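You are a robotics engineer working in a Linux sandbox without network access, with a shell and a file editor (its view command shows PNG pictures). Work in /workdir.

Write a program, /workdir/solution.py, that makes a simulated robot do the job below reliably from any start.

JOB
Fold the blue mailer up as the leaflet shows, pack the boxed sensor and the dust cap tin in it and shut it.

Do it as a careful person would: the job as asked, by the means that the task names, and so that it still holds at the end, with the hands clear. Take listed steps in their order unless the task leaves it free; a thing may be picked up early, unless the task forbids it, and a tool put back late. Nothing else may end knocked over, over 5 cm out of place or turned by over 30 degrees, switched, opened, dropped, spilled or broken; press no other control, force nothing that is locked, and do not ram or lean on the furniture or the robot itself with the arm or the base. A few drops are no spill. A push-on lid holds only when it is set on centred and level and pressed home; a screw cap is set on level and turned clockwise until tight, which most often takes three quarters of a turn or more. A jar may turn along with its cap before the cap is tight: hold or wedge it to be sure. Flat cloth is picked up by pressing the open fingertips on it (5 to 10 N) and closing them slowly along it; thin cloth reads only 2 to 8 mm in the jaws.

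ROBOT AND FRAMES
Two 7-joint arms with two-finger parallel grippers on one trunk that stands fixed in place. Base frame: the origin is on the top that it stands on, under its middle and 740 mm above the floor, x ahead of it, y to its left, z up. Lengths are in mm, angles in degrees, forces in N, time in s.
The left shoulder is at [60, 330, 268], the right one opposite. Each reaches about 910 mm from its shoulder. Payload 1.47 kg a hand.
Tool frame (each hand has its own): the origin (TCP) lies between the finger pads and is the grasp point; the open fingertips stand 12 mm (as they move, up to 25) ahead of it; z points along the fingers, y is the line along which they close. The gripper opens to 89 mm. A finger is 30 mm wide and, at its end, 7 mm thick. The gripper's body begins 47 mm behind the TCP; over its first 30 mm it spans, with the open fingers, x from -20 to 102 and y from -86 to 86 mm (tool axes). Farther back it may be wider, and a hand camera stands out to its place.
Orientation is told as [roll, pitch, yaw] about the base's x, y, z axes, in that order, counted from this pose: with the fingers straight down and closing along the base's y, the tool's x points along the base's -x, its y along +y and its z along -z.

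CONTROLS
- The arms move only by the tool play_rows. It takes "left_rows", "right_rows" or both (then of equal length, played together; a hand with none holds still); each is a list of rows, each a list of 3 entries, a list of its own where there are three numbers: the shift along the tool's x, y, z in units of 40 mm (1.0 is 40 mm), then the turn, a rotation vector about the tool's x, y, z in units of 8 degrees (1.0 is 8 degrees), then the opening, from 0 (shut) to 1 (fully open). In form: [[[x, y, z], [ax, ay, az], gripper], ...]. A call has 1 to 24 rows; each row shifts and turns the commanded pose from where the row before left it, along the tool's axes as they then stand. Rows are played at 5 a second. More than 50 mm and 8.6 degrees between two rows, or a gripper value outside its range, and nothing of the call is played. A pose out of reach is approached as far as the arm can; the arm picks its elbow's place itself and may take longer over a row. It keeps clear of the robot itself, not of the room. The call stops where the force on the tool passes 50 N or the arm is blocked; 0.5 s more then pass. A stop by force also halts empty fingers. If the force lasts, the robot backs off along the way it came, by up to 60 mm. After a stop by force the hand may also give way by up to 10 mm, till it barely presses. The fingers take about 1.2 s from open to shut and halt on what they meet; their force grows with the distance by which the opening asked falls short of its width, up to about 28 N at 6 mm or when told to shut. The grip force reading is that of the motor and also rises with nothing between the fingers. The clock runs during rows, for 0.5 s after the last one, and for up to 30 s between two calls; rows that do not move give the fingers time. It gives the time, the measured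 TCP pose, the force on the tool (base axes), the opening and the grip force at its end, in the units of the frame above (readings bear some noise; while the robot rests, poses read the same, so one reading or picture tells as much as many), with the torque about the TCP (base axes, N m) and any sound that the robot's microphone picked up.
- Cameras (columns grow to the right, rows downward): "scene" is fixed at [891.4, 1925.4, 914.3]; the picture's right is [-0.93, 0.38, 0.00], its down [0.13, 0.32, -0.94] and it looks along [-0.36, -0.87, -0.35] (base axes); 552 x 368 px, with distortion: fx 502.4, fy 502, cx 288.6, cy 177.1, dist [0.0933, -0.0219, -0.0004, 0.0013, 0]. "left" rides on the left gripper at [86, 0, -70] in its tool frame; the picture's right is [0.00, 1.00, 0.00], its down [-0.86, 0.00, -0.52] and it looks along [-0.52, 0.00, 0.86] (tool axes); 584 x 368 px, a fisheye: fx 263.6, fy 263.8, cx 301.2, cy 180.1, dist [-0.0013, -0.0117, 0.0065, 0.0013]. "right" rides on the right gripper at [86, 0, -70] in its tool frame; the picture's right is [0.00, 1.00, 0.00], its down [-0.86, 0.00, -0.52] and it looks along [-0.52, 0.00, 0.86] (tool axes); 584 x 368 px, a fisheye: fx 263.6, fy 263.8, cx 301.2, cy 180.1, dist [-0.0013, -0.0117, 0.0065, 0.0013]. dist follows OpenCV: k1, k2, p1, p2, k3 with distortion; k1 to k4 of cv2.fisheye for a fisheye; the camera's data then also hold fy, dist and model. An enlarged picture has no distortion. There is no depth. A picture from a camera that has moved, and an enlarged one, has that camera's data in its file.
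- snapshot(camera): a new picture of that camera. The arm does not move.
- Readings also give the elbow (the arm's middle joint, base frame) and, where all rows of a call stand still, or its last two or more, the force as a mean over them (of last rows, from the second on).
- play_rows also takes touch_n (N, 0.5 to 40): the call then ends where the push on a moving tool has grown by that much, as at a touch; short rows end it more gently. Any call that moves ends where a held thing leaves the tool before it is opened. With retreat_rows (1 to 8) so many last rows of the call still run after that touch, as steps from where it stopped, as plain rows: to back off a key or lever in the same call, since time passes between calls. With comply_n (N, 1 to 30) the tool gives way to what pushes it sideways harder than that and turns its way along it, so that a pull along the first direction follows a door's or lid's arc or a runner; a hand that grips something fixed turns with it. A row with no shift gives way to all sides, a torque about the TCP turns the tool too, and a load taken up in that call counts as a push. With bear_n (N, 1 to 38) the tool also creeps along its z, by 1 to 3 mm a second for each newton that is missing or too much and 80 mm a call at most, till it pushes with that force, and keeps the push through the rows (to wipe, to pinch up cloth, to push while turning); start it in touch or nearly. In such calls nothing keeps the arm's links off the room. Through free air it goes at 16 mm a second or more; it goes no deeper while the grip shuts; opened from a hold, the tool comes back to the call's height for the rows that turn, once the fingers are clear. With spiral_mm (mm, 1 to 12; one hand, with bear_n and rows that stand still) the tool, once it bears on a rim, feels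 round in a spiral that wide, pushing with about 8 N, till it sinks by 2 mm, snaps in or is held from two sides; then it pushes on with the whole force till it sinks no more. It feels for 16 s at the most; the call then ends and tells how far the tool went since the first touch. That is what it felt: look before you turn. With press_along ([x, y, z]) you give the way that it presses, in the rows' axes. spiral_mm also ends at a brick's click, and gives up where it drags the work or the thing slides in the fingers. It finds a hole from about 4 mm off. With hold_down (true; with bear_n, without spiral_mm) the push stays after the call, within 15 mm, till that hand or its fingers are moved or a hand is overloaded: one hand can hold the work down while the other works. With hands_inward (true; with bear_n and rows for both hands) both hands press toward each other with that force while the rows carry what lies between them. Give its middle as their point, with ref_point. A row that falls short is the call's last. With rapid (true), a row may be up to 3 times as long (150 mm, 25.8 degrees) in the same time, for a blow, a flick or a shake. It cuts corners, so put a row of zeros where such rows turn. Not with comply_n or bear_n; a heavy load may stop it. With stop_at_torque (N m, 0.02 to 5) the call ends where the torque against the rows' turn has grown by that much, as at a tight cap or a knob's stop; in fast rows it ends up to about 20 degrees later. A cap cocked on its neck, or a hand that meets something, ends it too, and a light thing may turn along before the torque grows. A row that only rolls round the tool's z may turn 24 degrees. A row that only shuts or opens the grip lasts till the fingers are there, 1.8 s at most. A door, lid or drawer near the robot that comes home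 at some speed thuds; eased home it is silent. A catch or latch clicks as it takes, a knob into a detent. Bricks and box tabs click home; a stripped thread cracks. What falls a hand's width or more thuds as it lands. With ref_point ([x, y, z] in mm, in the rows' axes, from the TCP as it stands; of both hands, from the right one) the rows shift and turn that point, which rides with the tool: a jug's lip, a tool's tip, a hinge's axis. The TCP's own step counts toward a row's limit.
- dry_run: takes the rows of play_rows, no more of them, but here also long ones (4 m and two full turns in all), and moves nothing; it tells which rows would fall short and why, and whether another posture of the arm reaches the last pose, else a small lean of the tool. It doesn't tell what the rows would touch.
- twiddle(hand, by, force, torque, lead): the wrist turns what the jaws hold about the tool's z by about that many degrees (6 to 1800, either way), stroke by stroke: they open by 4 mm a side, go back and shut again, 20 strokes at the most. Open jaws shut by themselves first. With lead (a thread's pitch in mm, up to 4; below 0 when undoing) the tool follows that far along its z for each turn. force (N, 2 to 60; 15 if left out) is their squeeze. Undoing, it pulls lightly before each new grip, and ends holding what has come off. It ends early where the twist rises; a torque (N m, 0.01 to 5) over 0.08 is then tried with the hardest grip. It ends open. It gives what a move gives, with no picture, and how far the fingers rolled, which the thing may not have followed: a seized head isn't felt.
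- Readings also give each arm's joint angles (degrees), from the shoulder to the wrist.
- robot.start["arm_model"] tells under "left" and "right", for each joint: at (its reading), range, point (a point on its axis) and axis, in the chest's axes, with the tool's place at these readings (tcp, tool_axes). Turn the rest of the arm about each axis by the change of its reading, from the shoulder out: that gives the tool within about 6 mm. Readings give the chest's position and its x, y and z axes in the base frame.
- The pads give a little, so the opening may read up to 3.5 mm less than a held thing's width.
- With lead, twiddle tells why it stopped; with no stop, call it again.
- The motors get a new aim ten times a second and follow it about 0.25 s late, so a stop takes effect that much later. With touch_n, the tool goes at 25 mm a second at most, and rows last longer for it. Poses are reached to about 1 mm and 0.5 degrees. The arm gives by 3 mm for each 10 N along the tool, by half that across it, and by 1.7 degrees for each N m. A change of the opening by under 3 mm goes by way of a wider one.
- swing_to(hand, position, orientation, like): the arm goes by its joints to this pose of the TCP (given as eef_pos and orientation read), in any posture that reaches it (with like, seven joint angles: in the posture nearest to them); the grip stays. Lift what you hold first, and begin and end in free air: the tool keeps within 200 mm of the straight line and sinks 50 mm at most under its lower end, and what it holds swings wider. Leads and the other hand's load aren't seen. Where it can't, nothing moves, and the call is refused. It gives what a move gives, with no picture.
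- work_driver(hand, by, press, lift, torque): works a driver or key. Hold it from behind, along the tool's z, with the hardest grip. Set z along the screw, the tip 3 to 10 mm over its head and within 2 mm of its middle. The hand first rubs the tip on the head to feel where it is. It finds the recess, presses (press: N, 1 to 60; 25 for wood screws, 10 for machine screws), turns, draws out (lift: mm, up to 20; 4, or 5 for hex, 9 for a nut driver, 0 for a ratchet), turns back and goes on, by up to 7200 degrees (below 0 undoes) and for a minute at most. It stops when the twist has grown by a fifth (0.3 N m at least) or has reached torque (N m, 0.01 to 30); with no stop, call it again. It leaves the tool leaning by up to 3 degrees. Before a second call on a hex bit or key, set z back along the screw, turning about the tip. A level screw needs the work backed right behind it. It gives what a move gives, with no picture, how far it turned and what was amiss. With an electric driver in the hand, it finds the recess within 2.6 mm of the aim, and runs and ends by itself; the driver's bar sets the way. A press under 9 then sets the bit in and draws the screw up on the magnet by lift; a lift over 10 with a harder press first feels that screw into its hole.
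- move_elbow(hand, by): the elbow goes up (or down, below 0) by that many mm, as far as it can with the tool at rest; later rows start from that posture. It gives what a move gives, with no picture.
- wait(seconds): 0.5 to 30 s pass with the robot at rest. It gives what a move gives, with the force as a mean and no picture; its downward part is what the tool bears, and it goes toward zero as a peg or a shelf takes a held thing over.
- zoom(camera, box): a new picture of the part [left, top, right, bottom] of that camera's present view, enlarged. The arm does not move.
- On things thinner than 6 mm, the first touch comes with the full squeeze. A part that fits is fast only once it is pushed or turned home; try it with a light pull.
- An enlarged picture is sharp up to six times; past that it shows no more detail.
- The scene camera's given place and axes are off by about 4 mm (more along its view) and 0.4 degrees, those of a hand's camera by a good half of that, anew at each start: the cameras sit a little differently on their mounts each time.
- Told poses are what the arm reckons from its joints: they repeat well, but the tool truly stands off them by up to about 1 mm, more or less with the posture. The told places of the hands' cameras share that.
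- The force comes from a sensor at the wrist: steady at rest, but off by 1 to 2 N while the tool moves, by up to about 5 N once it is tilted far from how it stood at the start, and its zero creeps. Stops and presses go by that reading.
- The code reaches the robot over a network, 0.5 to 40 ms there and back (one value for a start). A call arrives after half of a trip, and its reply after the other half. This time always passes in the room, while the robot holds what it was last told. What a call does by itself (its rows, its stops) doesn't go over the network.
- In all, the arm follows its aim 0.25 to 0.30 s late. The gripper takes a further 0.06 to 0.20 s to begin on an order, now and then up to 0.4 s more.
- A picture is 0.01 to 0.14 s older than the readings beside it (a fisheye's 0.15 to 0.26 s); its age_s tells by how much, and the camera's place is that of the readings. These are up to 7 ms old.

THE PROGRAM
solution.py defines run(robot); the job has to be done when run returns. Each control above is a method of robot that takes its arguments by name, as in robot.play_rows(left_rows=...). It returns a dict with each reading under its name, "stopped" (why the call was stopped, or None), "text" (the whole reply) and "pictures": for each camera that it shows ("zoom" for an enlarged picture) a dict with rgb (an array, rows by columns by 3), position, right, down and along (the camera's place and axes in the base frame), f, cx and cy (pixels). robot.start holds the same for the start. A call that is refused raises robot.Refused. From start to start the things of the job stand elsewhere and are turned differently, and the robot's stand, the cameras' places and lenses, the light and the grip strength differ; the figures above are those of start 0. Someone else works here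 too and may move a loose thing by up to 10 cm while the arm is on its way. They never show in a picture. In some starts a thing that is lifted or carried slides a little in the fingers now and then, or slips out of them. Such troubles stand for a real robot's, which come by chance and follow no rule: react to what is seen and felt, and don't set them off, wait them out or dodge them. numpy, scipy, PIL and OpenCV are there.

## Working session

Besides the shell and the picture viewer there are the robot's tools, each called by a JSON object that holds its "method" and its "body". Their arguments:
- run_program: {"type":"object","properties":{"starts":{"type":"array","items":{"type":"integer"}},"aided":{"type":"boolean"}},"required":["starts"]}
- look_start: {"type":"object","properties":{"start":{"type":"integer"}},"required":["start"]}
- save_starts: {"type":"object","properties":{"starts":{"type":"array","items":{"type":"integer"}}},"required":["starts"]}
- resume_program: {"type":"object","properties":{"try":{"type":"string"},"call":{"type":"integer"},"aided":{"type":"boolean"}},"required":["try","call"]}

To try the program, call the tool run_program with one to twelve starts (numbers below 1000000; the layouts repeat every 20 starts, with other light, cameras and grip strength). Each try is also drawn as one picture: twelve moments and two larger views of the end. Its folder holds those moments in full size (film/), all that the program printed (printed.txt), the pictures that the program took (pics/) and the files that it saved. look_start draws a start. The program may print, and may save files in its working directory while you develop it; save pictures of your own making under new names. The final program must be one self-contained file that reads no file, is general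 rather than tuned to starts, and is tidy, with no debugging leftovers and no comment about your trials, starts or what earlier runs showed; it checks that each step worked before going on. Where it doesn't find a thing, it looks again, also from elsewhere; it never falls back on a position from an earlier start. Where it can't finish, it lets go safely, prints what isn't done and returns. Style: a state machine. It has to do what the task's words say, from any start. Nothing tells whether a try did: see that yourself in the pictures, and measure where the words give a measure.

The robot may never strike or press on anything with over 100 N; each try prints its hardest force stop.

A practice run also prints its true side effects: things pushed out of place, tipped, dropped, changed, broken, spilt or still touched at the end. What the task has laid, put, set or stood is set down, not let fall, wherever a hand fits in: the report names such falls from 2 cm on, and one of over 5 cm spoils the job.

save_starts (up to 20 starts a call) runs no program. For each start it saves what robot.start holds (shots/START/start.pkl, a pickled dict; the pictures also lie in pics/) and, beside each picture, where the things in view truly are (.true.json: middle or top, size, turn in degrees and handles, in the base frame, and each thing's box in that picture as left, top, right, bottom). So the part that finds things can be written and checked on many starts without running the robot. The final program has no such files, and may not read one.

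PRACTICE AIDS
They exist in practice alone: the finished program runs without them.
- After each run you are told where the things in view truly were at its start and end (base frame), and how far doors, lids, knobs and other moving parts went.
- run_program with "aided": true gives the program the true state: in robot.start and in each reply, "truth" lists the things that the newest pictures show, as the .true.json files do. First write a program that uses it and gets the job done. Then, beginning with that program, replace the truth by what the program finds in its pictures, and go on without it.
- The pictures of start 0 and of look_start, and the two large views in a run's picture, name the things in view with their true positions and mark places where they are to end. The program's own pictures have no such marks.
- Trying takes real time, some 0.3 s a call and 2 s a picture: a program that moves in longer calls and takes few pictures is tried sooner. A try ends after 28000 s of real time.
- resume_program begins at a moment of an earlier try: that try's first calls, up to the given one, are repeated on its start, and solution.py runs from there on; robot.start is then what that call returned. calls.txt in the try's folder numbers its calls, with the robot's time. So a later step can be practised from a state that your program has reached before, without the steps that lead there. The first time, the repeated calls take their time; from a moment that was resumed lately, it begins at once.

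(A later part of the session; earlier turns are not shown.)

```bash
cd /workdir && sed -n 541,1057p src/e_job.py
```

```text
    """The steps of the job. Each one checks its own result and raises Trouble if it is not right."""

    def survey(self):
        self.look_ahead()
        for table in self.overlooks():
            place, score = table.seek_blank()
            if score > 0.4:
                break
        else:
            raise Trouble("the blank is nowhere to be seen")
        self.table, self.mailer, views = table, Mailer(place), list(table.views)
        for hand in (self.right, self.left):
            self.stand_back(hand.other)
            for azimuths in ((-70, -40, -100), (70, 40, 100)):
                for pose in islice(self.viewpoints(hand, azimuths, 380), 1):
                    self.go(hand, [pose])
                    views += self.snap([hand])
        fit = fit_mailer(views, self.mailer.shape, np.r_[10, 10, 5, self.mailer.slack], self.hands)
        if fit.agreement < 0.8:
            raise Trouble("the views of the blank disagree")
        self.mailer.shape = fit.shape
        self.views = views
        self.bare = table.bare()
        for item in (SENSOR, TIN):
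            self.seek_item(item)
            self.bare |= np.linalg.norm(table.cells - self.items[item.name][:2], axis=-1) < item.width + 5

    def bare_spot(self, item, wish, most_y):
        """The bare place on the table, within the right hand's reach, that lies nearest to the wish."""
        cells = self.table.cells
        inland = cv2.distanceTransform(self.bare.astype(np.uint8), cv2.DIST_L2, 3) * TableMap.CELL > 32
        aside = cells[..., 1] < most_y
        reached = np.linalg.norm(cells - self.right.arm.foot[:2], axis=-1) > 190
        apart = np.linalg.norm(cells - self.items[partner(item).name][:2], axis=-1) > 78
        roomy = backdrop_room(self.backdrop, np.dstack([cells, np.zeros(apart.shape)])) > 110
        spots = cells[inland & aside & reached & apart & roomy]
        if not len(spots):
            raise Trouble(f"there is no room to set the {item.name} aside")
        return spots[np.argmin(np.linalg.norm(spots - wish, axis=1))]

    def goals_at(self, item, spot):
        x, y, _ = self.items[item.name]
        ways = [[(max(x, 240), y), spot], [(LANE, y), (LANE, max(spot[1], -150)), spot]]
        return [Goal(nodding(out, lean, camera), way, 32, 0)
                for way, lean, out, camera in product(ways, (8, 22), ((1, 0, 0), (0, 1, 0)), (1, -1))]

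    def shift_item(self, item, spot):
        hand, path = self.pick(item, self.goals_at(item, spot))
        hand.move(path[:-2], step=30)
        if self.set_down(hand, item, *path[-3:]):
            self.items[item.name] = self.carried(item, path[0], path[-1])
        if not self.refine_item(item, self.snap([hand])[0]):
            self.seek_item(item)
        if np.linalg.norm(self.items[item.name][:2] - spot) > 15:
            raise Trouble(f"the {item.name} did not get to its place")

    def clear_table(self):
        """Sets the sensor and the tin aside, so that the blank has room."""
        def from_partners_spot(item):
            return np.linalg.norm(self.items[item.name][:2] - PARKING[partner(item).name])

        for item in sorted((SENSOR, TIN), key=from_partners_spot):
            spot = self.bare_spot(item, PARKING[item.name], ASIDE)
            if np.linalg.norm(self.items[item.name][:2] - spot) < 15:
                continue
            if self.plan_transfer(item, self.goals_at(item, spot))[0] < 0:
                self.shift_item(item, self.bare_spot(item, HANDOVER, np.inf))
            self.shift_item(item, spot)

    def plan_front_lift(self, place):
        """Which hand lifts the front wall and where, and how the other one holds the floor down."""
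        best, edge = (-99,), to_base(place, FRONT * 150)
        hands = sorted(self.hands, key=lambda hand: np.linalg.norm(hand.arm.foot - edge))
        for lifter, x, camera in product(hands, (30, -30), (-1, 1)):
            path = placed(place, front_lift_path(x, camera))
            plan = lifter.plan_from(path, self.clear_height)
            if plan.score < FAIR_SCORE:
                continue
            home = to_local(place, lifter.other.arm.foot)
            azimuths = sorted((25, 60, 90, 120, 155), key=lambda azimuth: -rot_z(azimuth)[:, 0] @ home)
            for azimuth, holder_camera in product(azimuths[:3], (-1, 1)):
                hold = floor_press_path(x, azimuth, holder_camera)
                score = min(plan.score, hands_gap(path, placed(place, hold)) + 20,
                            lifter.other.plan(placed(place, hold), plan.postures[::4]).score)
                best = max(best, (score, lifter, x, camera, hold), key=first)
                if score > GOOD_SCORE:
                    return best
        return best

    def station_score(self, task, station):
        if task is FRONT_WALL_TASK:
            return min(self.mailer_room(station.place[None], task.folds)[0], self.plan_front_lift(station.place)[0])
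        return super().station_score(task, station)

    def lies_well(self):
        """Whether the blank can be carried on from here once its front wall is up."""
        if self.backdrop:
            return self.mailer_room(self.mailer.place[None], FRONT_WALL_TASK.folds)[0] > 5
        return np.hypot(*(self.mailer.place - FRONT_WALL_TASK.usual.place)[:2]) < 190

    def next_stop(self):
        """Where the flat blank is dragged, so that its front wall comes within reach."""
        if not self.backdrop:
            return FRONT_WALL_TASK.usual.place
        way = self.floorplan().way_to(self.station(FRONT_WALL_TASK).place)
        near = (abs(way - self.mailer.place) < vec(90, 90, 25)).all(1)
        return way[max(0, np.argmin(np.r_[near, False]) - 1)]

    def raise_front(self):
        """One hand holds the floor down; the other lifts the front wall by its edge and creases it."""
        self.locate()
        if self.mailer["front"] >= 32:
            return
        if self.retry:
            self.drag(self.next_stop())
        for drags in range(14):
            score, *choice = self.plan_front_lift(self.mailer.place) if self.lies_well() else (-99,)
            if score > max(4, GOOD_SCORE - 3 * drags):
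                break
            self.drag(self.next_stop())
        else:
            raise Trouble("the front wall stays out of reach")
        lifter, x, camera, (above, press) = choice
        holder, (scoop, back) = lifter.other, front_scoop(x, camera)
        self.go(holder, self.mailer.path([above, press]))
        self.expect_unmoved()
        holder.move(self.mailer.path([above, shifted(press, UP * 4)]), rest=2)
        holder.bear(HOLD_FORCE, rot_z(self.mailer.place[2]) @ FRONT * 7)
        lifter.travel(self.mailer.path(front_lift_path(x, camera)), self.clear_height)
        self.look(4)
        for force in (16, 20, 24):
            if self.mailer["front"] > 7:
                break
            self.lift_front_edge(lifter, x, camera, force)
            lifter.move(self.mailer.path([shifted(scoop[0], UP * 40)]))
            self.mailer.expect("front", 10, 10)
            self.look(4)
        if self.mailer["front"] <= 7:
            raise Trouble("the front wall's edge does not come up")
        lifter.move(self.mailer.path(scoop[:2]), rest=1)
        lifter.move(self.mailer.path(scoop[2:]), step=12, rest=2)
        lifter.move(self.mailer.path(back))
        holder.move([shifted(holder.pose, UP * 15), shifted(backed_off(holder.pose, 120), UP * 50)])
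        self.mailer.expect("front", 48, 15)
        self.locate()
        if self.mailer["front"] < 32:
            raise Trouble("the front wall did not take its crease")

    def lift_front_edge(self, hand, x, camera, force):
        """Presses a pad against the cut edge and lifts the wall by friction."""
        ahead = rot_z(self.mailer.place[2]) @ FRONT
        above, beside, edge = self.mailer.path([at_front_edge(x, camera, reach, z)
                                                for reach, z in ((67, 8), (67, 0), (WALL, 0))])
        hand.move([above], rest=2)
        idle = hand.read("force")
        for sink in (0.5, 1.5, 2.5, 3.5):
            hand.move([shifted(beside, -UP * sink)], step=5, rest=2)
            if (hand.read("force") - idle)[2] > 1.5:
                break
        depth, felt = 0, 0
        for _ in range(8):
            depth += min(3, 0.4 * (force - felt))
            hand.move([shifted(edge, -ahead * depth - UP * sink)], step=5, rest=2)
            felt = (hand.read("force") - idle) @ ahead
            if abs(felt - force) < 0.15 * force + 0.7 or depth > 22:
                break
        give = (hand.measured.tip - hand.pose.tip) @ ahead
        hand.move(self.mailer.path([at_front_edge(x, camera, WALL * cos(a) - depth + give * (1 - cos(a)),
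                                                  (WALL - 0.4 * give) * sin(a) + min(2, a / 4) - 0.3)
                                    for a in range(5, 36, 5)]), step=8, rest=2)
        hand.move([shifted(hand.pose, ahead * 30)], step=10)

    def set_front(self):
        """Bends the front wall far past upright and keeps it there, so that it stays up."""
        self.bring_to(SET_TASK)
        grip = self.hold.grip
        self.move_hold([pinching(grip, a) for a in range(97, 147, 7)])
        self.session.wait(11)
        self.move_hold([pinching(grip, a) for a in range(139, 89, -7)])
        self.front_rest = 85
        self.mailer.expect_all({"front ear+": (-7, 5), "front ear-": (-7, 5)})
        if self.hold.hand.measured.gap < 1.2:
            raise Trouble("the front wall slipped out of the fingers")

    def measure_back(self, angles, tipped=()):
        """Finds the back wall's angle. It lies near one of those given, with the floor flat or tipped."""
        pairs = [((0, 0), angle) for angle in angles] + [((angle, 8), angle) for angle in tipped]
        self.decide([{"floor": floor, "back": (angle, 10), "lid": (2, 5), "back ear+": (-5, 6), "back ear-": (-5, 6)}
                     for floor, angle in pairs], moved=6)
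        return self.mailer["back"]

    def raise_back(self):
        """A finger levers the back wall up by the lid, and then creases it from behind."""
        if self.retry:
            for hand in self.hands:
                self.stand_back(hand)
            self.measure_back((3, 35, 60, 85), tipped=(14, 28))
        lever = self.bring_to(BACK_WALL_TASK)
        holder, low = lever.other, self.mailer["back"] < 52
        behind, push, back = back_wall_push()
        rise = [under_lid(a) for a in range(40, 131, 10)]
        if low:
            self.start_back(lever, holder, rise[:6] + behind)
        else:
            self.let_go()
            self.go(lever, self.mailer.path(behind))
        hold = max(map(self.mailer.path, flap_hold_paths()), key=lambda path: min(10, holder.plan(path).score))
        holder.travel(hold, self.clear_height)
        holder.move(hold, rest=2)
        holder.bear(HOLD_FORCE)
        if low:
            if self.measure_back((3, 35)) < 20:
                raise Trouble("the back wall did not come up")
            lever.move(self.mailer.path(rise), step=15, rest=10)
            lever.move(self.mailer.path(rise[:0:-1]))
            if self.measure_back((35, 68)) < 52:
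                raise Trouble("the lid slid off the finger")
        if lever.move(self.mailer.path(behind), touch_n=10):
            raise Trouble("the finger does not get behind the back wall")
        lever.move(self.mailer.path(push), step=15)
        lever.press_down(18, rows=10)
        self.session.wait(25 if self.retry else 12)
        lever.move(self.mailer.path(back), step=30)
        lever.move(self.mailer.path([behind[1], shifted(behind[0], (-120, 60, 80))]))
        holder.move([shifted(holder.pose, UP * 20), at_height(holder.pose, 130)])
        self.measure_back((30, 60, 86))
        self.locate()
        if self.mailer["back"] < 76:
            raise Trouble("the back wall does not stay up")

    def start_back(self, lever, holder, later):
        """The holder tips the blank so that a finger gets under the lid, which is lifted part of the way."""
        grip, angle = self.hold.grip, max(0, self.mailer["back"] - 15)
        entry = [under_lid(angle, 100), under_lid(angle)]
        lift = [under_lid(a) for a in range(10, 71, 10) if a > angle]
        self.go(lever, self.mailer.path(entry + lift[:3] + later))
        tipping = [heeled(grip, 80, 17 * t, 11 * t, vec(60, 271, 0)) for t in (0, 0.3, 0.6, 1)[:1 if angle else 4]]
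        self.move_hold(tipping, rest=2)
        if holder.measured.gap < 1.2:
            raise Trouble("the front wall slipped out of the fingers")
        lever.move(self.mailer.path(entry[1:]), rest=1)
        self.move_hold(tipping[::-1])
        holder.grip(24, rest=0)
        self.hold = None
        self.mailer.expect("front", 84, 6)
        holder.move(max(map(self.mailer.path, floor_hold_paths(grip)),
                        key=lambda path: min(5, holder.follow([holder.pose] + path, holder.posture, None).score)), rest=2)
        holder.bear(LIGHT_HOLD_FORCE)
        lever.move(self.mailer.path(lift), step=9, rest=2)
        lever.move(self.mailer.path([under_lid(a) for a in (55, 40, 28)]))
        self.mailer.expect("back", 35, 10)
        holder.move([shifted(holder.pose, UP * 20)])

    def fold_ears(self, side):
        hand, sign = self.bring_to(SIDE_TASKS[side]), suffix(side)
        paths = {"back ear" + sign: ear_path(side, 1), "front ear" + sign: ear_path(side, -1)}
        todo = [ear for ear in paths if self.mailer[ear] < 70]
        whole = [pose for ear in todo for part in paths[ear] for pose in part]
        self.go(hand, self.mailer.path(whole + sum(side_wall_paths(side), [])))
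        for ear in todo:
            fold, back = map(self.mailer.path, paths[ear])
            hand.move(fold[:2])
            hand.move(fold[2:], step=15)
            self.session.wait(4)
            hand.move(back, step=25)
            self.mailer.expect(ear, 90, 15)
        self.locate(3)
        if min(self.mailer[ear] for ear in paths) < 60:
            raise Trouble("an ear still stands out")

    def nudge_back(self, hand, way, push):
        """Sets the back wall upright; while it leans, its ear stands too high for the side wall."""
        hand.move(self.mailer.path(way))
        hand.move(self.mailer.path(push), step=12, rest=5)
        hand.move(self.mailer.path(way[::-1]), step=25)
        self.mailer.expect("back", 86, 4)

    def raise_side(self, hand, side, other_flat):
        """The holder tips the blank so that a finger gets under the side flap, which is then raised."""
        entry, rise, roll, tuck = map(self.mailer.path, side_wall_paths(side))
        self.approach(hand, entry + rise + roll + tuck)
        if other_flat:
            self.nudge_back(hand, *back_wall_nudge(side))
        hand.move(entry[:2])
        grip, (roll_by, pivot) = self.hold.grip, (7, 216) if other_flat else (6, 90)
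        self.move_hold([heeled(grip, 90, -side * roll_by, 0, vec(-side * pivot, 0, 0))])
        hand.move(entry[2:])
        self.move_hold([pinching(grip)])
        hand.move(rise, step=20)
        hand.move(roll, step=10, rest=3)
        return tuck

    def regain_side(self, hand, side, other_flat):
        """Takes up a side wall that has sprung back."""
        way, push = back_wall_nudge(side)
        regain, tuck = regain_path(side, np.clip(self.mailer["outer" + suffix(side)], 38, 55))
        self.go(hand, self.mailer.path((way[2:] + push if other_flat else []) + regain + tuck))
        if other_flat:
            self.nudge_back(hand, way[2:], push)
        hand.move(self.mailer.path(regain[:1]), rest=2)
        hand.move(self.mailer.path(regain[1:]), step=12)
        return self.mailer.path(tuck)

    def lock_side(self, side):
        """Raises a side wall, rolls its inner half over the ears and presses its tabs into the floor."""
        hand, sign = self.bring_to(SIDE_TASKS[side]), suffix(side)
        flat, sprung, locked = ({crease + sign: (angle, slack) for crease, angle in zip(SIDE_CREASES, angles)}
                                for angles, slack in (((3, 0, 0), 3), ((50, 45, 58), 12), ((90, 91, 88), 3)))
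        take_up = self.raise_side if self.mailer["outer" + sign] < 25 else self.regain_side
        tuck = take_up(hand, side, self.mailer["outer" + suffix(-side)] < 45)
        self.mailer.expect_all(sprung)
        if hand.move(tuck, step=5, touch_n=14):
            raise Trouble("the side wall's inner half does not go down")
        clicked = self.seat_tabs(hand, side)
        self.mailer.expect_all(locked)
        if not clicked:
            self.decide([flat, sprung, locked])
        if self.mailer["outer" + sign] < 82:
            raise Trouble("the side wall's tabs do not hold")
        self.mailer.expect_all({"front ear" + sign: (90, 0), "back ear" + sign: (90, 0)})
        self.front_rest = 89

    def seat_tabs(self, hand, side):
        """Squeezes the two halves of the wall together and presses on its top. True if both tabs click."""
        clicks = self.session.clicks
        for lean in (8, 12, 16):
            for pose in self.mailer.path(squeeze_path(side, lean)):
                hand.move([pose], step=3, turn=1.5, rest=2)
            if hand.measured.gap < 13:
                hand.press_down(15, rows=8)
                break
        hand.grip(36, rest=1)
        hand.move([at_height(hand.pose, 80)])
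        top = self.mailer.path([astride(side, 79, 80, 0)])[0]
        hand.move([top], rest=2)
        for force in (18, 28):
            hand.move([at_height(top, 68)])
            hand.press_down(force, rows=8)
            hand.move([at_height(top, 90)])
            hand.take_readings()
            if self.session.clicks - clicks >= 2:
                break
        hand.move([at_height(top, 130)])
        return self.session.clicks - clicks >= 2

    def pack(self, item, spot, rot):
        """Sets the item down on the mailer's floor. Gives the hand that did it."""
        self.leave_at(PACK_TASK)
        self.locate()
        way = to_base(self.mailer.place, [(np.sign(self.in_mailer(item)[0]) * 170, -35, 0), (*spot, 0)])[:, :2]
        lane = [(LANE, self.items[item.name][1]), (LANE, way[0, 1])]
        hand, path = self.pick(item, [Goal(rot_z(self.mailer.place[2]) @ rot, [*detour, *way], lift, CARD)
                                      for lift, detour in product((76, 200), ([], lane))])
        hand.move(path[:-3], step=30)
        before = self.mailer.place
        self.look(4)
        above, down, free = self.mailer.path([Pose(to_local(before, p.tip), rot_z(-before[2]) @ p.rot, p.gap)
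                                              for p in path[-3:]])
        if self.set_down(hand, item, above, down, free):
            self.items[item.name] = self.carried(item, path[0], down)
        return hand

    def look_inside(self, hand, item):
        """Measures the item from above the open mailer; raises Trouble if it is not in there."""
        x = self.in_mailer(item)[0] if self.is_inside(item) else 0
        self.approach(hand, self.mailer.path([Pose(vec(x, 0, 150), nodding(FRONT, 8), 78)]))
        self.look(4)
        view = self.views[self.hands.index(hand)]
        if not self.refine_item(item, view):
            self.seek_item(item)
            self.refine_item(item, view)
        if not self.is_inside(item):
            raise Trouble(f"the {item.name} is not in the mailer")

    def pack_sensor(self):
        """The sensor is set down where the fingers fit beside it, and then pushed toward the -x wall."""
        rot = nodding(FRONT, 8)
        hand = self.free_hand() if self.is_inside(SENSOR) else self.pack(SENSOR, (-17, 0), rot)
        for _ in range(3):
            self.look_inside(hand, SENSOR)
            x = self.in_mailer(SENSOR)[0]
            if x < SENSOR_SPOT[0] + 4:
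                return
            start, end = x + 43, SENSOR_SPOT[0] + 39
            path = self.mailer.path([Pose(vec(x, 0, z), rot, 0) for x, z in
                                     ((start, 100), (start, 11), (end, 11), (end + 8, 11), (end + 8, 100))])
            hand.move(path[:1], rest=2)
            hand.move(path[1:2])
            hand.move(path[2:3], step=8)
            hand.move(path[3:])
            self.items[SENSOR.name] = np.r_[to_base(self.mailer.place, (*SENSOR_SPOT, 0))[:2], self.items[SENSOR.name][2]]
        raise Trouble("the boxed sensor does not slide to its place")

    def pack_tin(self):
        if not self.is_inside(TIN):
            self.look_inside(self.pack(TIN, TIN_SPOT, nodding((1, -1, 0), 8)), TIN)

    def fold_wing(self, side):
        wing = "wing" + suffix(side)
        if self.mailer[wing] >= 85:
            return
        hand = self.bring_to(LID_TASKS[side])
        fold, back = map(self.mailer.path, wing_path(side))
        self.approach(hand, fold + back)
        hand.move(fold[:2])
        hand.move(fold[2:-1], step=12)
        hand.move(fold[-1:], rest=3)
        self.session.wait(5)
        hand.move(back, step=20)
        self.mailer.expect_all({wing: (93, 10), "back": (90, 3)})

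    def fold_tuck(self):
        if self.mailer["tuck"] >= 35:
            return
        hand = self.bring_to(LID_TASKS[-1])
        fold, back = map(self.mailer.path, tuck_path(-1))
        self.go(hand, fold + back + self.mailer.path(sum(wing_path(-1), [])))
        hand.move(fold[:2])
        hand.move(fold[2:3], rest=2)
        if hand.measured.gap < 1.2:
            raise Trouble("the tuck flap is not between the fingers")
        hand.move(fold[3:], rest=4)
        hand.move(back)
        self.mailer.expect_all({"tuck": (55, 10), "lid": (0, 5)})

    def check_flaps(self):
        """Gives the state that folds a flap again if that one would not go into the box."""
        if self.hold:
            self.stand_back(self.hold.hand.other)
        self.inspect(hand=self.leave_at(SHUT_TASK))
        for crease, least, state in (("wing+", 85, "fold the right wing"), ("tuck", 35, "fold the tuck flap"),
                                     ("wing-", 85, "fold the left wing")):
            if self.mailer[crease] < least:
                return state
        return None

    def measure_lid(self):
        """Looks from both sides, and takes the position of the lid that explains the views best."""
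        for hand in self.hands:
            self.stand_back(hand)
        self.decide([{"lid": (lid, 10), "tuck": (tuck, 10 if lid < 60 else 0)}
                     for lid, tuck in ((90, 90), (72, 100), (45, 65), (20, 65), (0, 55))], moved=20)
        self.inspect()

    def shut(self):
        """One hand backs the box; the other guides the tuck flap in and presses the lid home."""
        hand = getattr(self, self.station(SHUT_TASK).holder)
        stop, lid = hand.other, self.mailer["lid"]
        catch, swing, home = shut_paths(max(0, lid))
        if lid >= 62:
            catch, swing, home = [shifted(home[1], UP * 30)], home[1:2], home[2:]
        self.go(stop, self.mailer.path(backstop_path()))
        self.expect_unmoved()
        stop.move(self.mailer.path(backstop_path()[:2]))
        stop.move(self.mailer.path(backstop_path()[2:]), step=10)
        backed = self.mailer.shape[:3] = self.mailer.place + rot_z(self.mailer.place[2]) @ FRONT * 2
        hand.travel(self.mailer.path([at_height(catch[0], self.clear_height)] + catch + swing + home), self.clear_height)
        self.expect_unmoved(8)
        self.mailer.shape[:3] = backed
        hand.move(self.mailer.path(catch[:1]))
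        hand.move(self.mailer.path(catch), step=10, rest=2)
        if not hand.move(self.mailer.path(swing), step=15, turn=7.5, rest=2, touch_n=20):
            hand.move(self.mailer.path(home), step=10, touch_n=20)
            self.session.wait(15)
        hand.move([shifted(hand.pose, UP * 10)], step=3)
        hand.move([shifted(hand.pose, UP * 120)])
        stop.move(self.mailer.path(backstop_path()[1::-1]))
        self.measure_lid()
        if self.mailer["lid"] < 86:
            raise Trouble("the lid does not stay shut")
        for hand in self.hands:
            self.stand_back(hand)


# Each state: the step that does it, that step's arguments, and the state that follows unless the
# step names another. A state whose step is in trouble is entered again.
STATES = {
    "find the things": (Job.survey, (), "make room"),
    "make room": (Job.clear_table, (), "raise the front wall"),
    "raise the front wall": (Job.raise_front, (), "set the front wall"),
    "set the front wall": (Job.set_front, (), "raise the back wall"),
    "raise the back wall": (Job.raise_back, (), "fold the left ears"),
    "fold the left ears": (Job.fold_ears, (-1,), "lock the left wall"),
    "lock the left wall": (Job.lock_side, (-1,), "fold the right ears"),
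    "fold the right ears": (Job.fold_ears, (1,), "lock the right wall"),
    "lock the right wall": (Job.lock_side, (1,), "pack the sensor"),
    "pack the sensor": (Job.pack_sensor, (), "pack the tin"),
    "pack the tin": (Job.pack_tin, (), "fold the right wing"),
    "fold the right wing": (Job.fold_wing, (1,), "fold the tuck flap"),
    "fold the tuck flap": (Job.fold_tuck, (), "fold the left wing"),
    "fold the left wing": (Job.fold_wing, (-1,), "check the flaps"),
    "check the flaps": (Job.check_flaps, (), "shut the lid"),
    "shut the lid": (Job.shut, (), None),
}
TRIES = 4


def work(job, state):
    entries = Counter()
    while state:
        entries[state] += 1
        if entries[state] > TRIES:
            job.withdraw()
            print("Not done: " + ", ".join(list(STATES)[list(STATES).index(state):]) + ".")
            return
        step, arguments, following = STATES[state]
        job.retry = entries[state] - 1
        try:
            state = step(job, *arguments) or following
        except (Trouble, job.session.robot.Refused) as trouble:
            print(f"Could not {state}: {trouble}.")
            job.withdraw()
    print("The mailer is folded, packed and shut.")


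def run(robot):
    work(Job(robot), "find the things")
```

```bash
cd /workdir && cat src/d_paths.py
```

```text
# ---------------------------------------------------------------- paths in the mailer's frame
# `camera` is +1 or -1 and tells on which side of a leaning hand its camera stands.
# `side` is +1 or -1 for the mailer's side at +x or -x.

FRONT_CREASE = vec(0, -HALF_DEPTH, CARD / 2)
BACK_CREASE = vec(0, HALF_DEPTH, CARD / 2)
LID_CREASE = vec(0, 53.3, 62.2)   # with the back wall upright


def leaning(point, out, lean, camera, gap, offset=0.0):
    """The hand with its wrist leaning toward `out`, and its fingers opening in that plane.

    `point` lies on the line through the fingertips, `offset` from their middle toward `out`.
    """
    out = unit(out)
    rot = tool_axes(-(sin(lean) * out + cos(lean) * UP), camera * np.cross(UP, out))
    return Pose(vec(*point) - offset * (cos(lean) * out - sin(lean) * UP), rot, gap)


def nodding(out, lean, camera=1):
    """The tool's axes with the wrist leaning toward `out`, and the fingers opening across that."""
    return tool_axes(-(sin(lean) * unit(out) + cos(lean) * UP), camera * unit(out))


def on_flap(crease, out, angle, radius):
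    """The place on a raised flap's outer face at `radius` from its crease."""
    along, normal = out * cos(angle) + UP * sin(angle), out * sin(angle) - UP * cos(angle)
    return crease + radius * along + normal * CARD / 2


def not_below(point, z):
    return vec(point[0], point[1], max(point[2], z))


def backed_off(pose, distance):
    return shifted(pose, -pose.rot[:, 2] * distance)


def floor_press_path(x, azimuth, camera):
    """Shut fingers slant down onto the floor, out of the way of a hand at the front wall."""
    press = leaning((x, 27, CARD), rot_z(azimuth)[:, 0], 40, camera, 0, 6)
    return [backed_off(press, 110), press]


def viewing(target, azimuth, distance):
    """The hand with its camera looking steeply down at the target."""
    out = vec(cos(azimuth), sin(azimuth), 0)
    rot = tool_axes(-UP * cos(7) + out * sin(7), out)
    eye = target + distance * (out * sin(15) + UP * cos(15))
    return Pose(eye - rot @ CAMERA_SEAT + rot[:, 2] * finger_length(FULL_GAP), rot, FULL_GAP)


def at_front_edge(x, camera, reach, z):
    """The outer pad flat against the front wall's cut edge, `reach` from the crease."""
    return leaning((x, -HALF_DEPTH - reach, z), FRONT, 5, camera, 44, 22)


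def front_scoop(x, camera):
    """The outer finger slips under the raised edge and folds the wall past upright; the way back."""
    def under(angle, radius, lean):
        point = on_flap(FRONT_CREASE + vec(x, 0, 0), FRONT, angle, radius)
        return leaning(not_below(point, 7.5), FRONT, lean, camera, 36, 18)

    fold = [(0, 75, 45), (5, 56, 45), (15, 52, 45), (30, 50, 45), (45, 46, 40), (60, 44, 30),
            (75, 44, 25), (90, 44, 20), (105, 44, 20)]
    back = [(85, 44, 20), (65, 44, 20), (50, 46, 25), (50, 110, 25)]
    return ([shifted(under(0, 80, 45), UP * 20)] + [under(*step) for step in fold],
            [under(*step) for step in back])


def front_lift_path(x, camera):
    """The lifting hand's whole way, in rough."""
    edge = [at_front_edge(x, camera, reach, z) for reach, z in ((110, 90), (67, 0), (50, 36))]
    return edge + front_scoop(x, camera)[0]


# Where along the front wall a hand pinches it.
Grip = namedtuple("Grip", "x camera")


def pinching(grip, wall=90, gap=0):
    """The fingers on both faces of the front wall, which stands at the given angle."""
    pose = leaning((grip.x, -HALF_DEPTH, 35.5), FRONT, 0, grip.camera, gap)
    return swung(pose, rot_x(90 - wall), FRONT_CREASE)


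def pinch_path(grip, wall, floor):
    """Takes the front wall as it stands, and sets it upright and the floor flat."""
    wall = max(50, wall)
    around = pinching(grip, wall, 44)
    take = [backed_off(around, 50), around, pinching(grip, wall)]
    return [swung(pose, rot_x(-floor), BACK_CREASE) for pose in take] + [pinching(grip)]


def heeled(grip, wall, roll, pitch, pivot):
    """The pinch that tips the whole mailer about a place on the table and so lifts its far parts."""
    pose, crease = pinching(grip, wall), FRONT_CREASE + vec(grip.x, 0, 0)
    moved = pivot + rot_y(roll) @ rot_x(-pitch) @ (crease - pivot)
    return Pose(moved + rot_y(roll) @ (pose.tip - crease), rot_y(roll) @ pose.rot, 0)


def tilted(roll, pitch, camera):
    return rot_x(-pitch) @ rot_y(roll) @ upright(camera)


def under_lid(angle, outside=0):
    """Shut fingers that come from the -x side and bear the lid, which is in line with the back wall."""
    roll, pitch = np.interp(angle, [40, 90, 125], [-50, -35, -10]), np.interp(angle, [40, 90, 140], [0, 15, 20])
    x = np.interp(angle, [20, 60, 90], [-50, -33, -10]) - outside
    tip = vec(x, HALF_DEPTH + 185 * cos(angle), max(8, CARD / 2 + 185 * sin(angle)))
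    return Pose(tip, tilted(roll, pitch, BACK), 0)


def floor_hold_paths(grip):
    """Ways from the front wall to a place on the floor that the half raised back wall leaves free."""
    off = Pose(vec(grip.x, -66, 90), pinching(grip).rot, 24)
    holds = [(off.rot, 15, 8)] + [(nodding(rot_z(azimuth)[:, 0], 20, -1), 12, 13) for azimuth in (-60, -90)]
    return [[off, Pose(vec(-10, -10, 90), rot, 0), Pose(vec(0, y, z), rot, 0)] for rot, y, z in holds]


def flap_hold_paths():
    """Ways down to a place on the +x side flap that the back wall leaves free all the way."""
    def down(x, azimuth, lean, camera):
        rot = tool_axes(-(sin(lean) * rot_z(azimuth)[:, 0] + cos(lean) * UP), rot_z(camera)[:, 0])
        return [Pose(vec(x, 0, z), rot, 0) for z in (60, 5 + 16 * sin(lean))]

    return [down(187, 60, 15, -120)] + [down(195, -90, lean, camera) for lean in (0, 15, 28) for camera in (-90, 90)]


def back_wall_push():
    """Down behind the half raised wall; on the wall itself to far past upright; the way back."""
    def on_wall(angle, radius, pitch):
        rot = tilted(-5, pitch, BACK)
        return Pose(on_flap(BACK_CREASE, BACK, angle, radius) + rot[:, 0] * 16, rot, 0)

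    behind = [(48, 185, 42), (50, 120, 44), (52, 60, 44)]
    push = [(70, 58, 35), (90, 56, 25), (110, 54, 20), (130, 52, 10), (140, 50, 5), (145, 50, 0)]
    return [[on_wall(*step) for step in part] for part in (behind, push, push[-3::-1])]


def from_side(side, x, y, z):
    """Shut fingers that slant in from the side; the point is on their upper edge."""
    return leaning((side * x, y, z), (side, 0, 0), 50, -side, 0, -6)


def ear_path(side, end):
    """From outside, the fingers sweep the front (end -1) or back ear far in; the way back."""
    def at(x, y, z=14.5):
        return from_side(side, x, end * y, z)

    def on_ear(angle, radius, z=14.5):
        x, y = 85 + radius * cos(angle) + 1.5 * sin(angle), 56 - radius * sin(angle) + 1.5 * cos(angle)
        return at(x, y + (16 if angle < 90 else -16), z)

    fold = [(0, 35), (25, 35), (50, 35), (78, 38), (100, 26, 18), (115, 30, 23), (130, 32, 25),
            (145, 34, 25), (160, 34, 25)]
    back = [(145, 34, 20), (130, 34, 16), (110, 30)]
    return ([at(175, 88, 50), at(150, 88), at(120, 88)] + [on_ear(*step) for step in fold],
            [on_ear(*step) for step in back] + [at(100, 12), at(150, 12, 50)])


def back_wall_nudge(side):
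    """The way round behind the lid's wing, and the push that sets the back wall upright."""
    way = [(165, 12, 70), (148, 60, 110), (145, 110, 110), (105, 110, 110), (105, 96, 110)]
    return [from_side(side, *step) for step in way], [from_side(side, 105, 52, 110)]


def side_wall_paths(side):
    """Under the side flap; up with it; its inner half over the ears; and down inside them."""
    out = vec(side, 0, 0)

    def under(point, lean, gap=0):
        return leaning(not_below(point, 12), out, lean, -side, gap, -gap / 2 - 6)

    entry = [under(out * 240 + UP * 52, 50), under(out * 240, 50), under(out * 196, 50)]
    rise = [under(on_flap(out * HALF_WIDTH + UP * CARD / 2, out, angle, 107), lean)
            for angle, lean in ((12, 50), (25, 50), (40, 50), (55, 45), (70, 35), (85, 25))]
    roll = [under(on_flap(out * 84 + UP * 62.6, out, angle, 44), lean, gap)
            for angle, lean, gap in ((100, 20, 0), (120, 14, 18), (140, 8, 38), (160, 4, 53))]
    tuck = [astride(side, x, z, gap) for x, z, gap in ((99, 64, 53), (97, 54, 48), (94, 40, 42), (91.5, 28, 36))]
    return entry, rise, roll, tuck


def regain_path(side, outer):
    """The outer finger sets a side wall that has sprung back upright; the inner one then takes over."""
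    def behind(angle, lean, gap):
        out = vec(side, 0, 0)
        return leaning(on_flap(out * HALF_WIDTH + UP * CARD / 2, out, angle, 50), out, lean, -side, gap, gap / 2)

    push = [(outer - 14, 40, 84), (outer, 40, 84), (75, 40, 84), (85, 35, 70), (92, 25, 58), (93, 10, 52)]
    tuck = [astride(side, x, z, gap) for x, z, gap in ((88, 50, 46), (88.5, 40, 40), (90, 28, 36))]
    return [backed_off(behind(*push[0]), 70)] + [behind(*step) for step in push], tuck


def squeeze_path(side, lean):
    """The hand rights itself as it shuts, so that the inner finger lifts the tabs over the floor."""
    def at(share, gap):
        return swung(astride(side, 90, 22, gap), rot_y(-side * lean * share), vec(side * 90, 0, 59))

    return [at(1, 38), at(1, 22 + 0.65 * lean), at(0.7, 17 + 0.4 * lean), at(0.35, 12 + 0.2 * lean), at(0, 7)]


def astride(side, x, z, gap):
    """The upright hand over a side wall, its outer pad at x."""
    return leaning((side * x, 0, z), (side, 0, 0), 0, -side, gap, gap / 2)


def sideways(side, lean):
    return tool_axes(vec(-side * sin(lean), 0, -cos(lean)), UP)


def wing_path(side):
    """A finger sweeps the wing forward and in, and the hand squeezes it to the lid; the way back."""
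    def at(x, y, gap=56):
        return Pose(LID_CREASE + vec(side * x, y + gap / 2, 55), sideways(side, 70), gap)

    fold = [(175, 44), (110, 44), (110, 4), (107, -18), (99, -33), (86, -38), (72, -38, 46),
            (60, -33, 40), (48, -25, 30), (46, -11.5, 13)]
    back = [(46, -40, 48), (56, -66, 78), (160, -66, 78)]
    return [at(*step) for step in fold], [at(*step) for step in back]


def tuck_path(side):
    """From the side, the hand pinches the tuck flap and bends it forward; the way back."""
    def at(x, angle, gap, give):
        tip = LID_CREASE + rot_x(-give) @ (UP * LID_DEPTH + rot_x(angle) @ vec(side * x, 0, 35))
        return Pose(tip, rot_x(angle - give) @ sideways(side, 90), gap)

    fold = [(150, 0, 50, 0), (50, 0, 50, 0)] + [(50, a, 0, min(7, a / 6)) for a in range(0, 111, 22)]
    back = [(50, 85, 0, 5), (50, 60, 0, 0), (50, 60, 36, 0), (140, 60, 36, 0)]
    return [at(*step) for step in fold], [at(*step) for step in back]


def backstop_path():
    """Shut fingers come down behind the back wall and close up to it, so that the box cannot slide."""
    return [leaning((-45, y, z), (-1, 0, 0), 60, -1, 0) for y, z in ((105, 120), (105, 20), (67, 20))]


def on_lid(angle, from_ridge, lean, gap):
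    """The back finger on the outside of the lid, which is `angle` forward of upright."""
    point = on_flap(LID_CREASE, BACK, 90 + angle, LID_DEPTH - from_ridge)
    return leaning(point, BACK, lean, 1, gap, gap / 2)


def shut_paths(lid):
    """The open hand takes lid and tuck flap as a V, swings the flap in, and presses the lid home."""
    def on_tuck(angle, radius):
        return on_flap(LID_CREASE + UP * LID_DEPTH, BACK, 90 + angle, radius)

    def front_finger(angle, gap):
        return leaning(on_tuck(angle, 35), BACK, 25, 1, gap, -gap / 2)

    def both(angle, from_ridge, radius):
        back, front = on_flap(LID_CREASE, BACK, 90, LID_DEPTH - from_ridge), on_tuck(angle, radius)
        span = front - back
        return leaning((back + front) / 2, BACK, np.degrees(np.arctan2(span[2], -span[1])), 1,
                       np.linalg.norm(span))

    catch = [shifted(front_finger(30, 52), (0, 15, 25)), front_finger(30, 52), front_finger(55, 52),
             front_finger(80, 50), both(100, 22, 35), both(117, 26, 34)]
    swing = [swung(catch[-1], rot_x(angle), LID_CREASE) for angle in range(3, 67, 7) if angle > lid]
    home = [(67, 26, -30, 46), (69, 27, -10, 66), (75, 30, 0, 66), (84, 32, 0, 66), (93, 32, 0, 66)]
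    return [swung(pose, rot_x(lid), LID_CREASE) for pose in catch], swing, [on_lid(*step) for step in home]


def way_between(start, goal, turn):
    """Places from start to goal; the shift is made early, the turn evenly."""
    share = np.linspace(0, 1, max(int(abs(turn) / 10), 4) + 1)[1:, None]
    return np.hstack([start[:2] + (goal[:2] - start[:2]) * np.minimum(1, 1.5 * share), start[2] + turn * share])


class Floorplan:
    """A grid of places for the mailer, and the cheapest ways to slide it there from where it is."""

    AXES = np.arange(20.0, 481, 20), np.arange(-400.0, 401, 20), np.arange(0.0, 360, 15)
    PLACES = np.stack(np.meshgrid(*AXES, indexing="ij"), -1).reshape(-1, 3)

    def __init__(self, start, room):
        """`room` tells for each place how far the mailer would be from touching something."""
        nodes = np.arange(len(room)).reshape([len(axis) for axis in self.AXES])
        tails = np.tile(nodes.ravel(), 27)
        heads = np.concatenate([np.roll(nodes, step, (0, 1, 2)).ravel() for step in product((-1, 0, 1), repeat=3)])
        lengths = np.linalg.norm(self.offset(self.PLACES[tails], self.PLACES[heads]), axis=1)
        toll = 1 + (np.maximum(35 - room, 0) / 8) ** 2
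        near = lengths < 40
        graph = csr_matrix(((lengths * toll[heads])[near], (tails[near], heads[near])))
        self.start = start
        self.cost, self.before = dijkstra(graph, indices=self.node(start), return_predecessors=True)

    @staticmethod
    def offset(a, b):
        return np.concatenate([(b - a)[..., :2], wrap((b - a)[..., 2:])], -1)

    def node(self, place):
        return np.argmin(np.linalg.norm(self.offset(place, self.PLACES), axis=1))

    def way_to(self, goal):
        """The places after the start, smoothed, and with a yaw that runs on from the start's."""
        nodes = [self.node(goal)]
        while self.before[nodes[0]] >= 0:
            nodes.insert(0, self.before[nodes[0]])
        way = np.array([self.start, *self.PLACES[nodes[1:-1]], goal])
        way[:, 2] = np.unwrap(way[:, 2], period=360)
        for _ in range(2):
            way[1:-1] = (way[:-2] + way[1:-1] + way[2:]) / 3
        return way[1:]


def carry_path(places, grip):
    return [placed(place, [shifted(pinching(grip), UP)])[0] for place in places]
```

```bash
cd /workdir && cat dev/fake2.py dev/st11.py dev/st12.py dev/kin.py dev/f2.sh dev/sub.py dev/lf.py
```

```text
# kinematic stand-in for the final-style code, with perception stubs
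import sys,builtins,os,pickle,json,glob,time,traceback
os.environ['OMP_NUM_THREADS']=os.environ['OPENBLAS_NUM_THREADS']='1'
import numpy as np
os.makedirs('/tmp/fk',exist_ok=True); os.chdir('/tmp/fk')
G={'__name__':'sol'}
for f in('a_geom','b_arm','c_vision','d_paths','e_job'): exec(compile(open(f'/workdir/src/{f}.py').read(),f,'exec'),G)
globals().update({k:v for k,v in G.items() if not k.startswith('__')})
np.set_printoptions(precision=1,suppress=True,linewidth=200)
V=int(os.environ.get('V',0))
class Fake:
    class Refused(Exception): pass
    def __init__(s,n):
        s.start=pickle.load(open(f'/workdir/shots/{n}/start.pkl','rb')); s.t=0; s.tr={}
        for f in glob.glob(f'/workdir/shots/{n}/pics/*.true.json'):
            d=json.load(open(f))
            for t in (d['things'] if isinstance(d,dict) else d): s.tr[t['name']]=t
        s.arm={h:Kinematics(s.start,h) for h in('left','right')}
        s.q={h:np.array(s.start[h+'_joint angles'])[None] for h in s.arm}; s.g={h:88.8 for h in s.arm}
        s.p={h:(np.array(s.start[h+'_eef_pos']),Rotation.from_euler('xyz',s.start[h+'_orientation'],degrees=True).as_matrix()@TOOL_ZERO) for h in s.arm}; s.n=0; s.job=None; s.warns=0; s.sw=0
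    def stack(s): return [f.name for f in traceback.extract_stack() if f.filename in('e_job','b_arm') and f.name not in('call','play','move','work','run')]
    def gap(s,h):
        g=s.g[h]; st=s.stack()
        if g==0 and ('pinch' in st or 'fold_tuck' in st or s.job and s.job.is_holding(getattr(s.job,h))): return 2.9
        if abs(g-40)<.01 or abs(g-38)<.01: return g+12 if ('pick' in st or 'pack' in st or 'clear_table' in st) else g
        return g
    def reply(s,**k):
        s.n+=1; r={'t':round(s.t,1),'stopped':None,'text':'heard: click, click',**k}
        for h in s.arm: r.update({h+'_eef_pos':s.p[h][0].tolist(),h+'_orientation':Rotation.from_matrix(s.p[h][1]@TOOL_ZERO).as_euler('xyz',degrees=True).tolist(),h+'_force':s.force(h),h+'_torque':[0,0,0],h+'_finger_gap':s.gap(h),h+'_joint angles':s.q[h][0].tolist(),h+'_grasp_force':0})
        return r
    def force(s,h): return [0,0,max(0,(3-s.pose(h).tip[2])*4) if 'bear' in s.stack() else 0]
    def pose(s,h): p,R=s.p[h]; return Pose(p+R[:,2]*finger_length(s.g[h]),R,s.g[h])
    def play_rows(s,left_rows=None,right_rows=None,**kw):
        W={}
        for h,rows in(('left',left_rows),('right',right_rows)):
            for d,w,g in rows or []:
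                assert len(rows)<=24 and np.linalg.norm(d)*40<=50.01 and np.linalg.norm(w)*8<=8.61 and 0<=g<=1,(d,w,g)
                p,R=s.p[h]; s.p[h]=p,R=p+R@np.array(d)*40,R@turn_matrix(np.array(w)*8); s.g[h]=round(g*88.8,4)
                s.q[h],ok=s.arm[h].solve(s.pose(h),s.q[h],12)
                v={'sh':np.linalg.norm(hand_balls(s.pose(h))[:4]-s.arm['left' if h=='right' else 'right'].foot-UP*268,axis=1).min()-197,'ik':0 if ok[0] else -1,'room':s.arm[h].room(s.q[h])[0]+3,'arms':gap_between(s.arm['left'].links(s.q['left'])[0,:-2],LINK_RADII[:-2],s.arm['right'].links(s.q['right'])[0],LINK_RADII)+5,'back':min((backdrop_room(s.job.backdrop,hand_balls(s.pose(h)))-HAND_RADII).min(),(backdrop_room(s.job.backdrop,s.arm[h].links(s.q[h])[0,:-2])-LINK_RADII[:-2]).min())-8,'hands':hands_gap([s.pose('left')],[s.pose('right')])+22}
                for k in v:
                    if v[k]<min(0,W.get(k,0)): W[k]=round(float(v[k]))
        s.t+=0.5+0.2*len(left_rows or right_rows)
        if W: s.warns+=1; builtins.print('  WARN call',s.n,'t',round(s.t),'left' if left_rows else 'right',W,s.stack()[-4:])
        return s.reply()
    def swing_to(s,hand,position,orientation,like):
        if os.environ.get('NOSWING'): raise s.Refused()
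        s.sw+=1
        qs=s.q[hand]+np.linspace(0,1,30)[:,None]*(np.array(like)-s.q[hand]); tcp,rot,_,_=s.arm[hand].forward(qs)
        m=min(min((backdrop_room(s.job.backdrop,hand_balls(Pose(p+R[:,2]*15,R,88)))-HAND_RADII).min() for p,R in zip(tcp,rot)),(backdrop_room(s.job.backdrop,s.arm[hand].links(qs)[:,:-2])-LINK_RADII[:-2]).min())
        if m<20: s.warns+=1; builtins.print('  WARN swing',hand,round(m),s.stack()[-5:-2])
        if V: builtins.print('  swing',hand,np.array(position),s.stack()[-5:-2])
        s.p[hand]=np.array(position),Rotation.from_euler('xyz',orientation,degrees=True).as_matrix()@TOOL_ZERO; s.t+=1+abs(np.array(like)-s.q[hand]).max()/40; s.q[hand]=np.array(like)[None]; return s.reply()
    def wait(s,seconds): s.t+=seconds; return s.reply()
    def snapshot(s,camera): return s.reply(pictures={camera:None})
def stubs(r):
    class V_:
        def __init__(s,hand,p): s.hand=hand
    G['View']=V_
    tp=lambda n:vec(*r.tr[n]['centre'][:2],r.tr[n]['yaw'])
    TableMap.seek_blank=lambda s:(tp('blue mailer'),1)
    TableMap.seek_item=lambda s,item:(r.job.items.get(item.name,tp(item.name) if item.name in r.tr else None),1)
    TableMap.bare=lambda s:(s.cells[...,0]<356)&(s.cells[...,1]>-400)&(s.cells[...,0]>0)
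    BD={10:(vec(459,-83,-11),675),19:(vec(567,-88,12),725)}.get(r.no)
    TableMap.seek_leaflet=lambda s:(BD[0],1) if BD else (None,0)
    TableMap.far_edge=lambda s,b:BD[1]
    if BD: TableMap.bare=lambda s:(s.cells[...,0]<650)&(s.cells[...,1]>-640)&(s.cells[...,0]>0)
    def fm(views,shape,spread,hands=()):
        return Fit(shape.copy(),np.zeros(len(shape)),1,shape[3+CREASES.index("lid")])
    def mb(s,angles,tipped=()): s.mailer.expect('back',angles[-1],5); return angles[-1]
    Job.measure_back=mb
    G['fit_mailer']=fm; G['fit_item']=lambda v,i,g,f=0:(g,1)
def _tr(name,fmt):
    fn=getattr(Workbench,name)
    def f(j,*a,**k):
        res=fn(j,*a,**k)
        if V: builtins.print('   ',name,fmt(j,a,res))
        return res
    setattr(Workbench,name,f)
_tr('drag',lambda j,a,r:(a[0],j.mailer.place)); _tr('carry',lambda j,a,r:(j.hold.hand.side,tuple(j.hold.grip),len(a[0]),j.mailer.place)); _tr('seek_station',lambda j,a,r:(a[0].name,r,round(j.station_score(a[0],r))))
_tr('plan_transfer',lambda j,a,r:(round(r[0]),r[1].side,round(r[2]),np.round(r[3].way).tolist(),r[3].lift))
for n in map(int,sys.argv[1:]):
    r=Fake(n); r.no=n; stubs(r); job=r.job=Job(r); t0=time.process_time(); builtins.print('#### start',n)
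    S=G['STATES']
    if not hasattr(Job,'_w'):
        Job._w=1
        def wr(name,fn):
            def f(job,*a):
                t=time.process_time()
                try: res=fn(job,*a)
                except Trouble:
                    builtins.print('   at',[f'{f.name}:{f.lineno}' for f in traceback.extract_tb(sys.exc_info()[2])][1:]); raise
                if V: builtins.print('==',name,'t',round(job.session.robot.t),'cpu',round(time.process_time()-t,1),job.mailer.place)
                return res
            return f
        for k,(f,a,x) in list(S.items()): S[k]=(wr(k,f),a,x)
    G['TRIES']=int(os.environ.get('TRIES',2))
    try: work(job,'find the things')
    except Exception: traceback.print_exc()
    builtins.print('t',round(r.t),'calls',r.n,'swings',r.sw,'warns',r.warns,'cpu',round(time.process_time()-t0))
import os; os.environ['OMP_NUM_THREADS']=os.environ['OPENBLAS_NUM_THREADS']='1'
exec(open('/workdir/dev/kin.py').read())
BD={10:Backdrop(vec(459,-83,-11),675),19:Backdrop(vec(567,-88,12),725)}
ST={10:(44,-161,193),19:(97,-155,256)}
if __name__=='__main__':
  for n in map(int,sys.argv[1:]):
    j=mkjob(n,ST[n]); j.items={SENSOR.name:vec(270,-370,0),TIN.name:vec(280,-450,0)}
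    for h in j.hands: h.backdrop=BD[n]
    side=lambda k:{c+k:90 for c in('outer','top','inner','front ear','back ear')}
    for task,after in((BACK_WALL_TASK,{'front':90,'back':88}),(SIDE_TASKS[-1],side('-')),(SIDE_TASKS[1],side('+')),(PACK_TASK,{}),(LID_TASKS[1],{'wing+':90}),(LID_TASKS[-1],{'wing-':90,'tuck':55}),(SHUT_TASK,{})):
        t=time.time()
        try:
            s=j.station(task); w=j.floorplan().way_to(s.place)
            print(n,task.name,s,'score',round(j.station_score(task,s)),'way',len(w),'room',j.carrying_room(w).round()[::2],round(time.time()-t),'s',flush=True)
            if task is BACK_WALL_TASK: print(w[::2].round().tolist())
            j.mailer.shape[:3]=s.place
        except Trouble as e: print(n,task.name,e,round(time.time()-t),'s',flush=True)
        j.mailer.expect_all({c:(a,0) for c,a in after.items()})
exec(open('/workdir/dev/st11.py').read().split("if __name__")[0])
def mir(path,m): return path if m>0 else [Pose(p.tip*vec(-1,1,1),np.diag([-1,1,1.])@p.rot@np.diag([1,-1,1.]),p.gap) for p in path]
def down(x,y,azimuth,lean,camera,top=60):
    rot = tool_axes(-(sin(lean) * rot_z(azimuth)[:, 0] + cos(lean) * UP), rot_z(camera)[:, 0])
    return [Pose(vec(x, y, z), rot, 0) for z in (top, 5 + 16 * sin(lean))]
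n=10; m=int(sys.argv[1])
j=mkjob(n,ST[n]); j.items={SENSOR.name:vec(270,-370,0),TIN.name:vec(280,-450,0)}
for h in j.hands: h.backdrop=BD[n]
j.mailer.expect('front',85,0); T=BACK_WALL_TASK
PL=np.stack(np.meshgrid(np.arange(220.,461,10),np.arange(160.,421,10),np.arange(-50.,75,5),indexing='ij'),-1).reshape(-1,3)
room=j.mailer_room(PL,[{'front':90,'outer'+suffix(-m):20,'back':a} for a in(10,45,90,145)]); print(n,(room>3).sum()); PL=PL[room>3]; room=room[room>3]
lever=j.left; h=j.right; w=mir(T.work[0][0],m); r=lever.rough_score(w,PL)
D=[[[pinching(Grip(x,-1)),heeled(Grip(x,-1),80,17,11,vec(60,271,0))] for x in(-40,0,45)],
   [down(0,15,0,0,180,90)]+[down(0,12,az,20,c,90) for az,c in((-90,90),(-60,120),(-120,60),(-30,150),(-150,30))],
   [down(187,0,60,15,-120)]+[down(195,0,az,l,c) for az,l in((0,0),(-90,15),(-90,28),(-50,25)) for c in(-90,90)]]
D=[[mir(p,m) for p in paths] for paths in D]
R=[np.array([h.rough_score(p,PL) for p in paths]) for paths in D]
b=np.min([r,room]+[x.max(0) for x in R],0); out=[]
for i in np.argsort(-b)[:60]:
    p=PL[i]; a=lever.plan_from(placed(p,w),200).score
    S=[[round(min(R[k][u][i],h.plan_from(placed(p,q),130).score)) for u,q in enumerate(paths)] for k,paths in enumerate(D)]
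    out.append((min(round(a),round(b[i]),*map(max,S)),p.tolist(),'room',round(room[i]),'lever',round(a),S))
for o in sorted(out,reverse=True)[:12]: print('   ',o)
import numpy as np,pickle,sys,time
G={'__name__':'sol'}
for f in('a_geom','b_arm','c_vision','d_paths','e_job'): exec(compile(open(f'/workdir/src/{f}.py').read(),f,'exec'),G)
globals().update({k:v for k,v in G.items() if not k.startswith('__')})
np.set_printoptions(precision=1,suppress=True,linewidth=200)
class R_:
    class Refused(Exception): pass
    def __init__(s,n): s.start=pickle.load(open(f'/workdir/shots/{n}/start.pkl','rb'))
def mkjob(n,place=None):
    j=Job(R_(n))
    if place is not None: j.mailer=Mailer(vec(*place))
    return j
cd /workdir; (V=1 timeout 550 python3 -u dev/fake2.py $1 > /tmp/10.txt 2>&1 & V=1 timeout 550 python3 -u dev/fake2.py $2 > /tmp/19.txt 2>&1; wait); grep -v '^  swing' /tmp/10.txt /tmp/19.txt -h | grep -v plan_transfer | sed 's/array//g' | uniq | cut -c1-200; date
class F:
    def __init__(s,n): s.p='/workdir/src/'+n+'.py'; s.s=open(s.p).read()
    def __call__(s,a,b,n=1):
        assert s.s.count(a)>=1,a
        assert n==0 or s.s.count(a)==n,(a,s.s.count(a))
        s.s=s.s.replace(a,b); open(s.p,'w').write(s.s)
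    def between(s,a,b,new):
        i=s.s.index(a); j=s.s.index(b,i); s.s=s.s[:i]+new+s.s[j:]; open(s.p,'w').write(s.s)
A,B,C,P,J,Z=[F(n) for n in('a_geom','b_arm','c_vision','d_paths','e_job','z_dev')]
exec(open('/workdir/dev/vt.py').read())
ims=[]
for n in (10,30,19,39,0,12):
    pairs=pickle.load(open(f'runs/069_start{n}/views.pkl','rb')); hands={'left':H(),'right':H()}
    F,O=[TableMap([mk(hands,s,p,r) for s,p,r,me in pair]) for pair in pairs]
    t=time.time(); B=TableMap(F.views+O.views)
    print(n,'edge',O.far_edge(),F.far_edge(),'leaf',F.seek_leaflet(),B.seek_leaflet(),'O',O.seek_leaflet(),round(time.time()-t,1))
    print('    blank',O.seek_blank(),O.seek_item(SENSOR),O.seek_item(TIN))
    ims.append(np.vstack([np.dstack([T.bare()*255,T.layers('white',0).max(0)*160,T.layers('card',0).max(0).clip(0,1)*255]) for T in(F,O)]))
cv2.imwrite('/tmp/a.png',np.hstack(ims)[...,::-1].astype('u1'))
```

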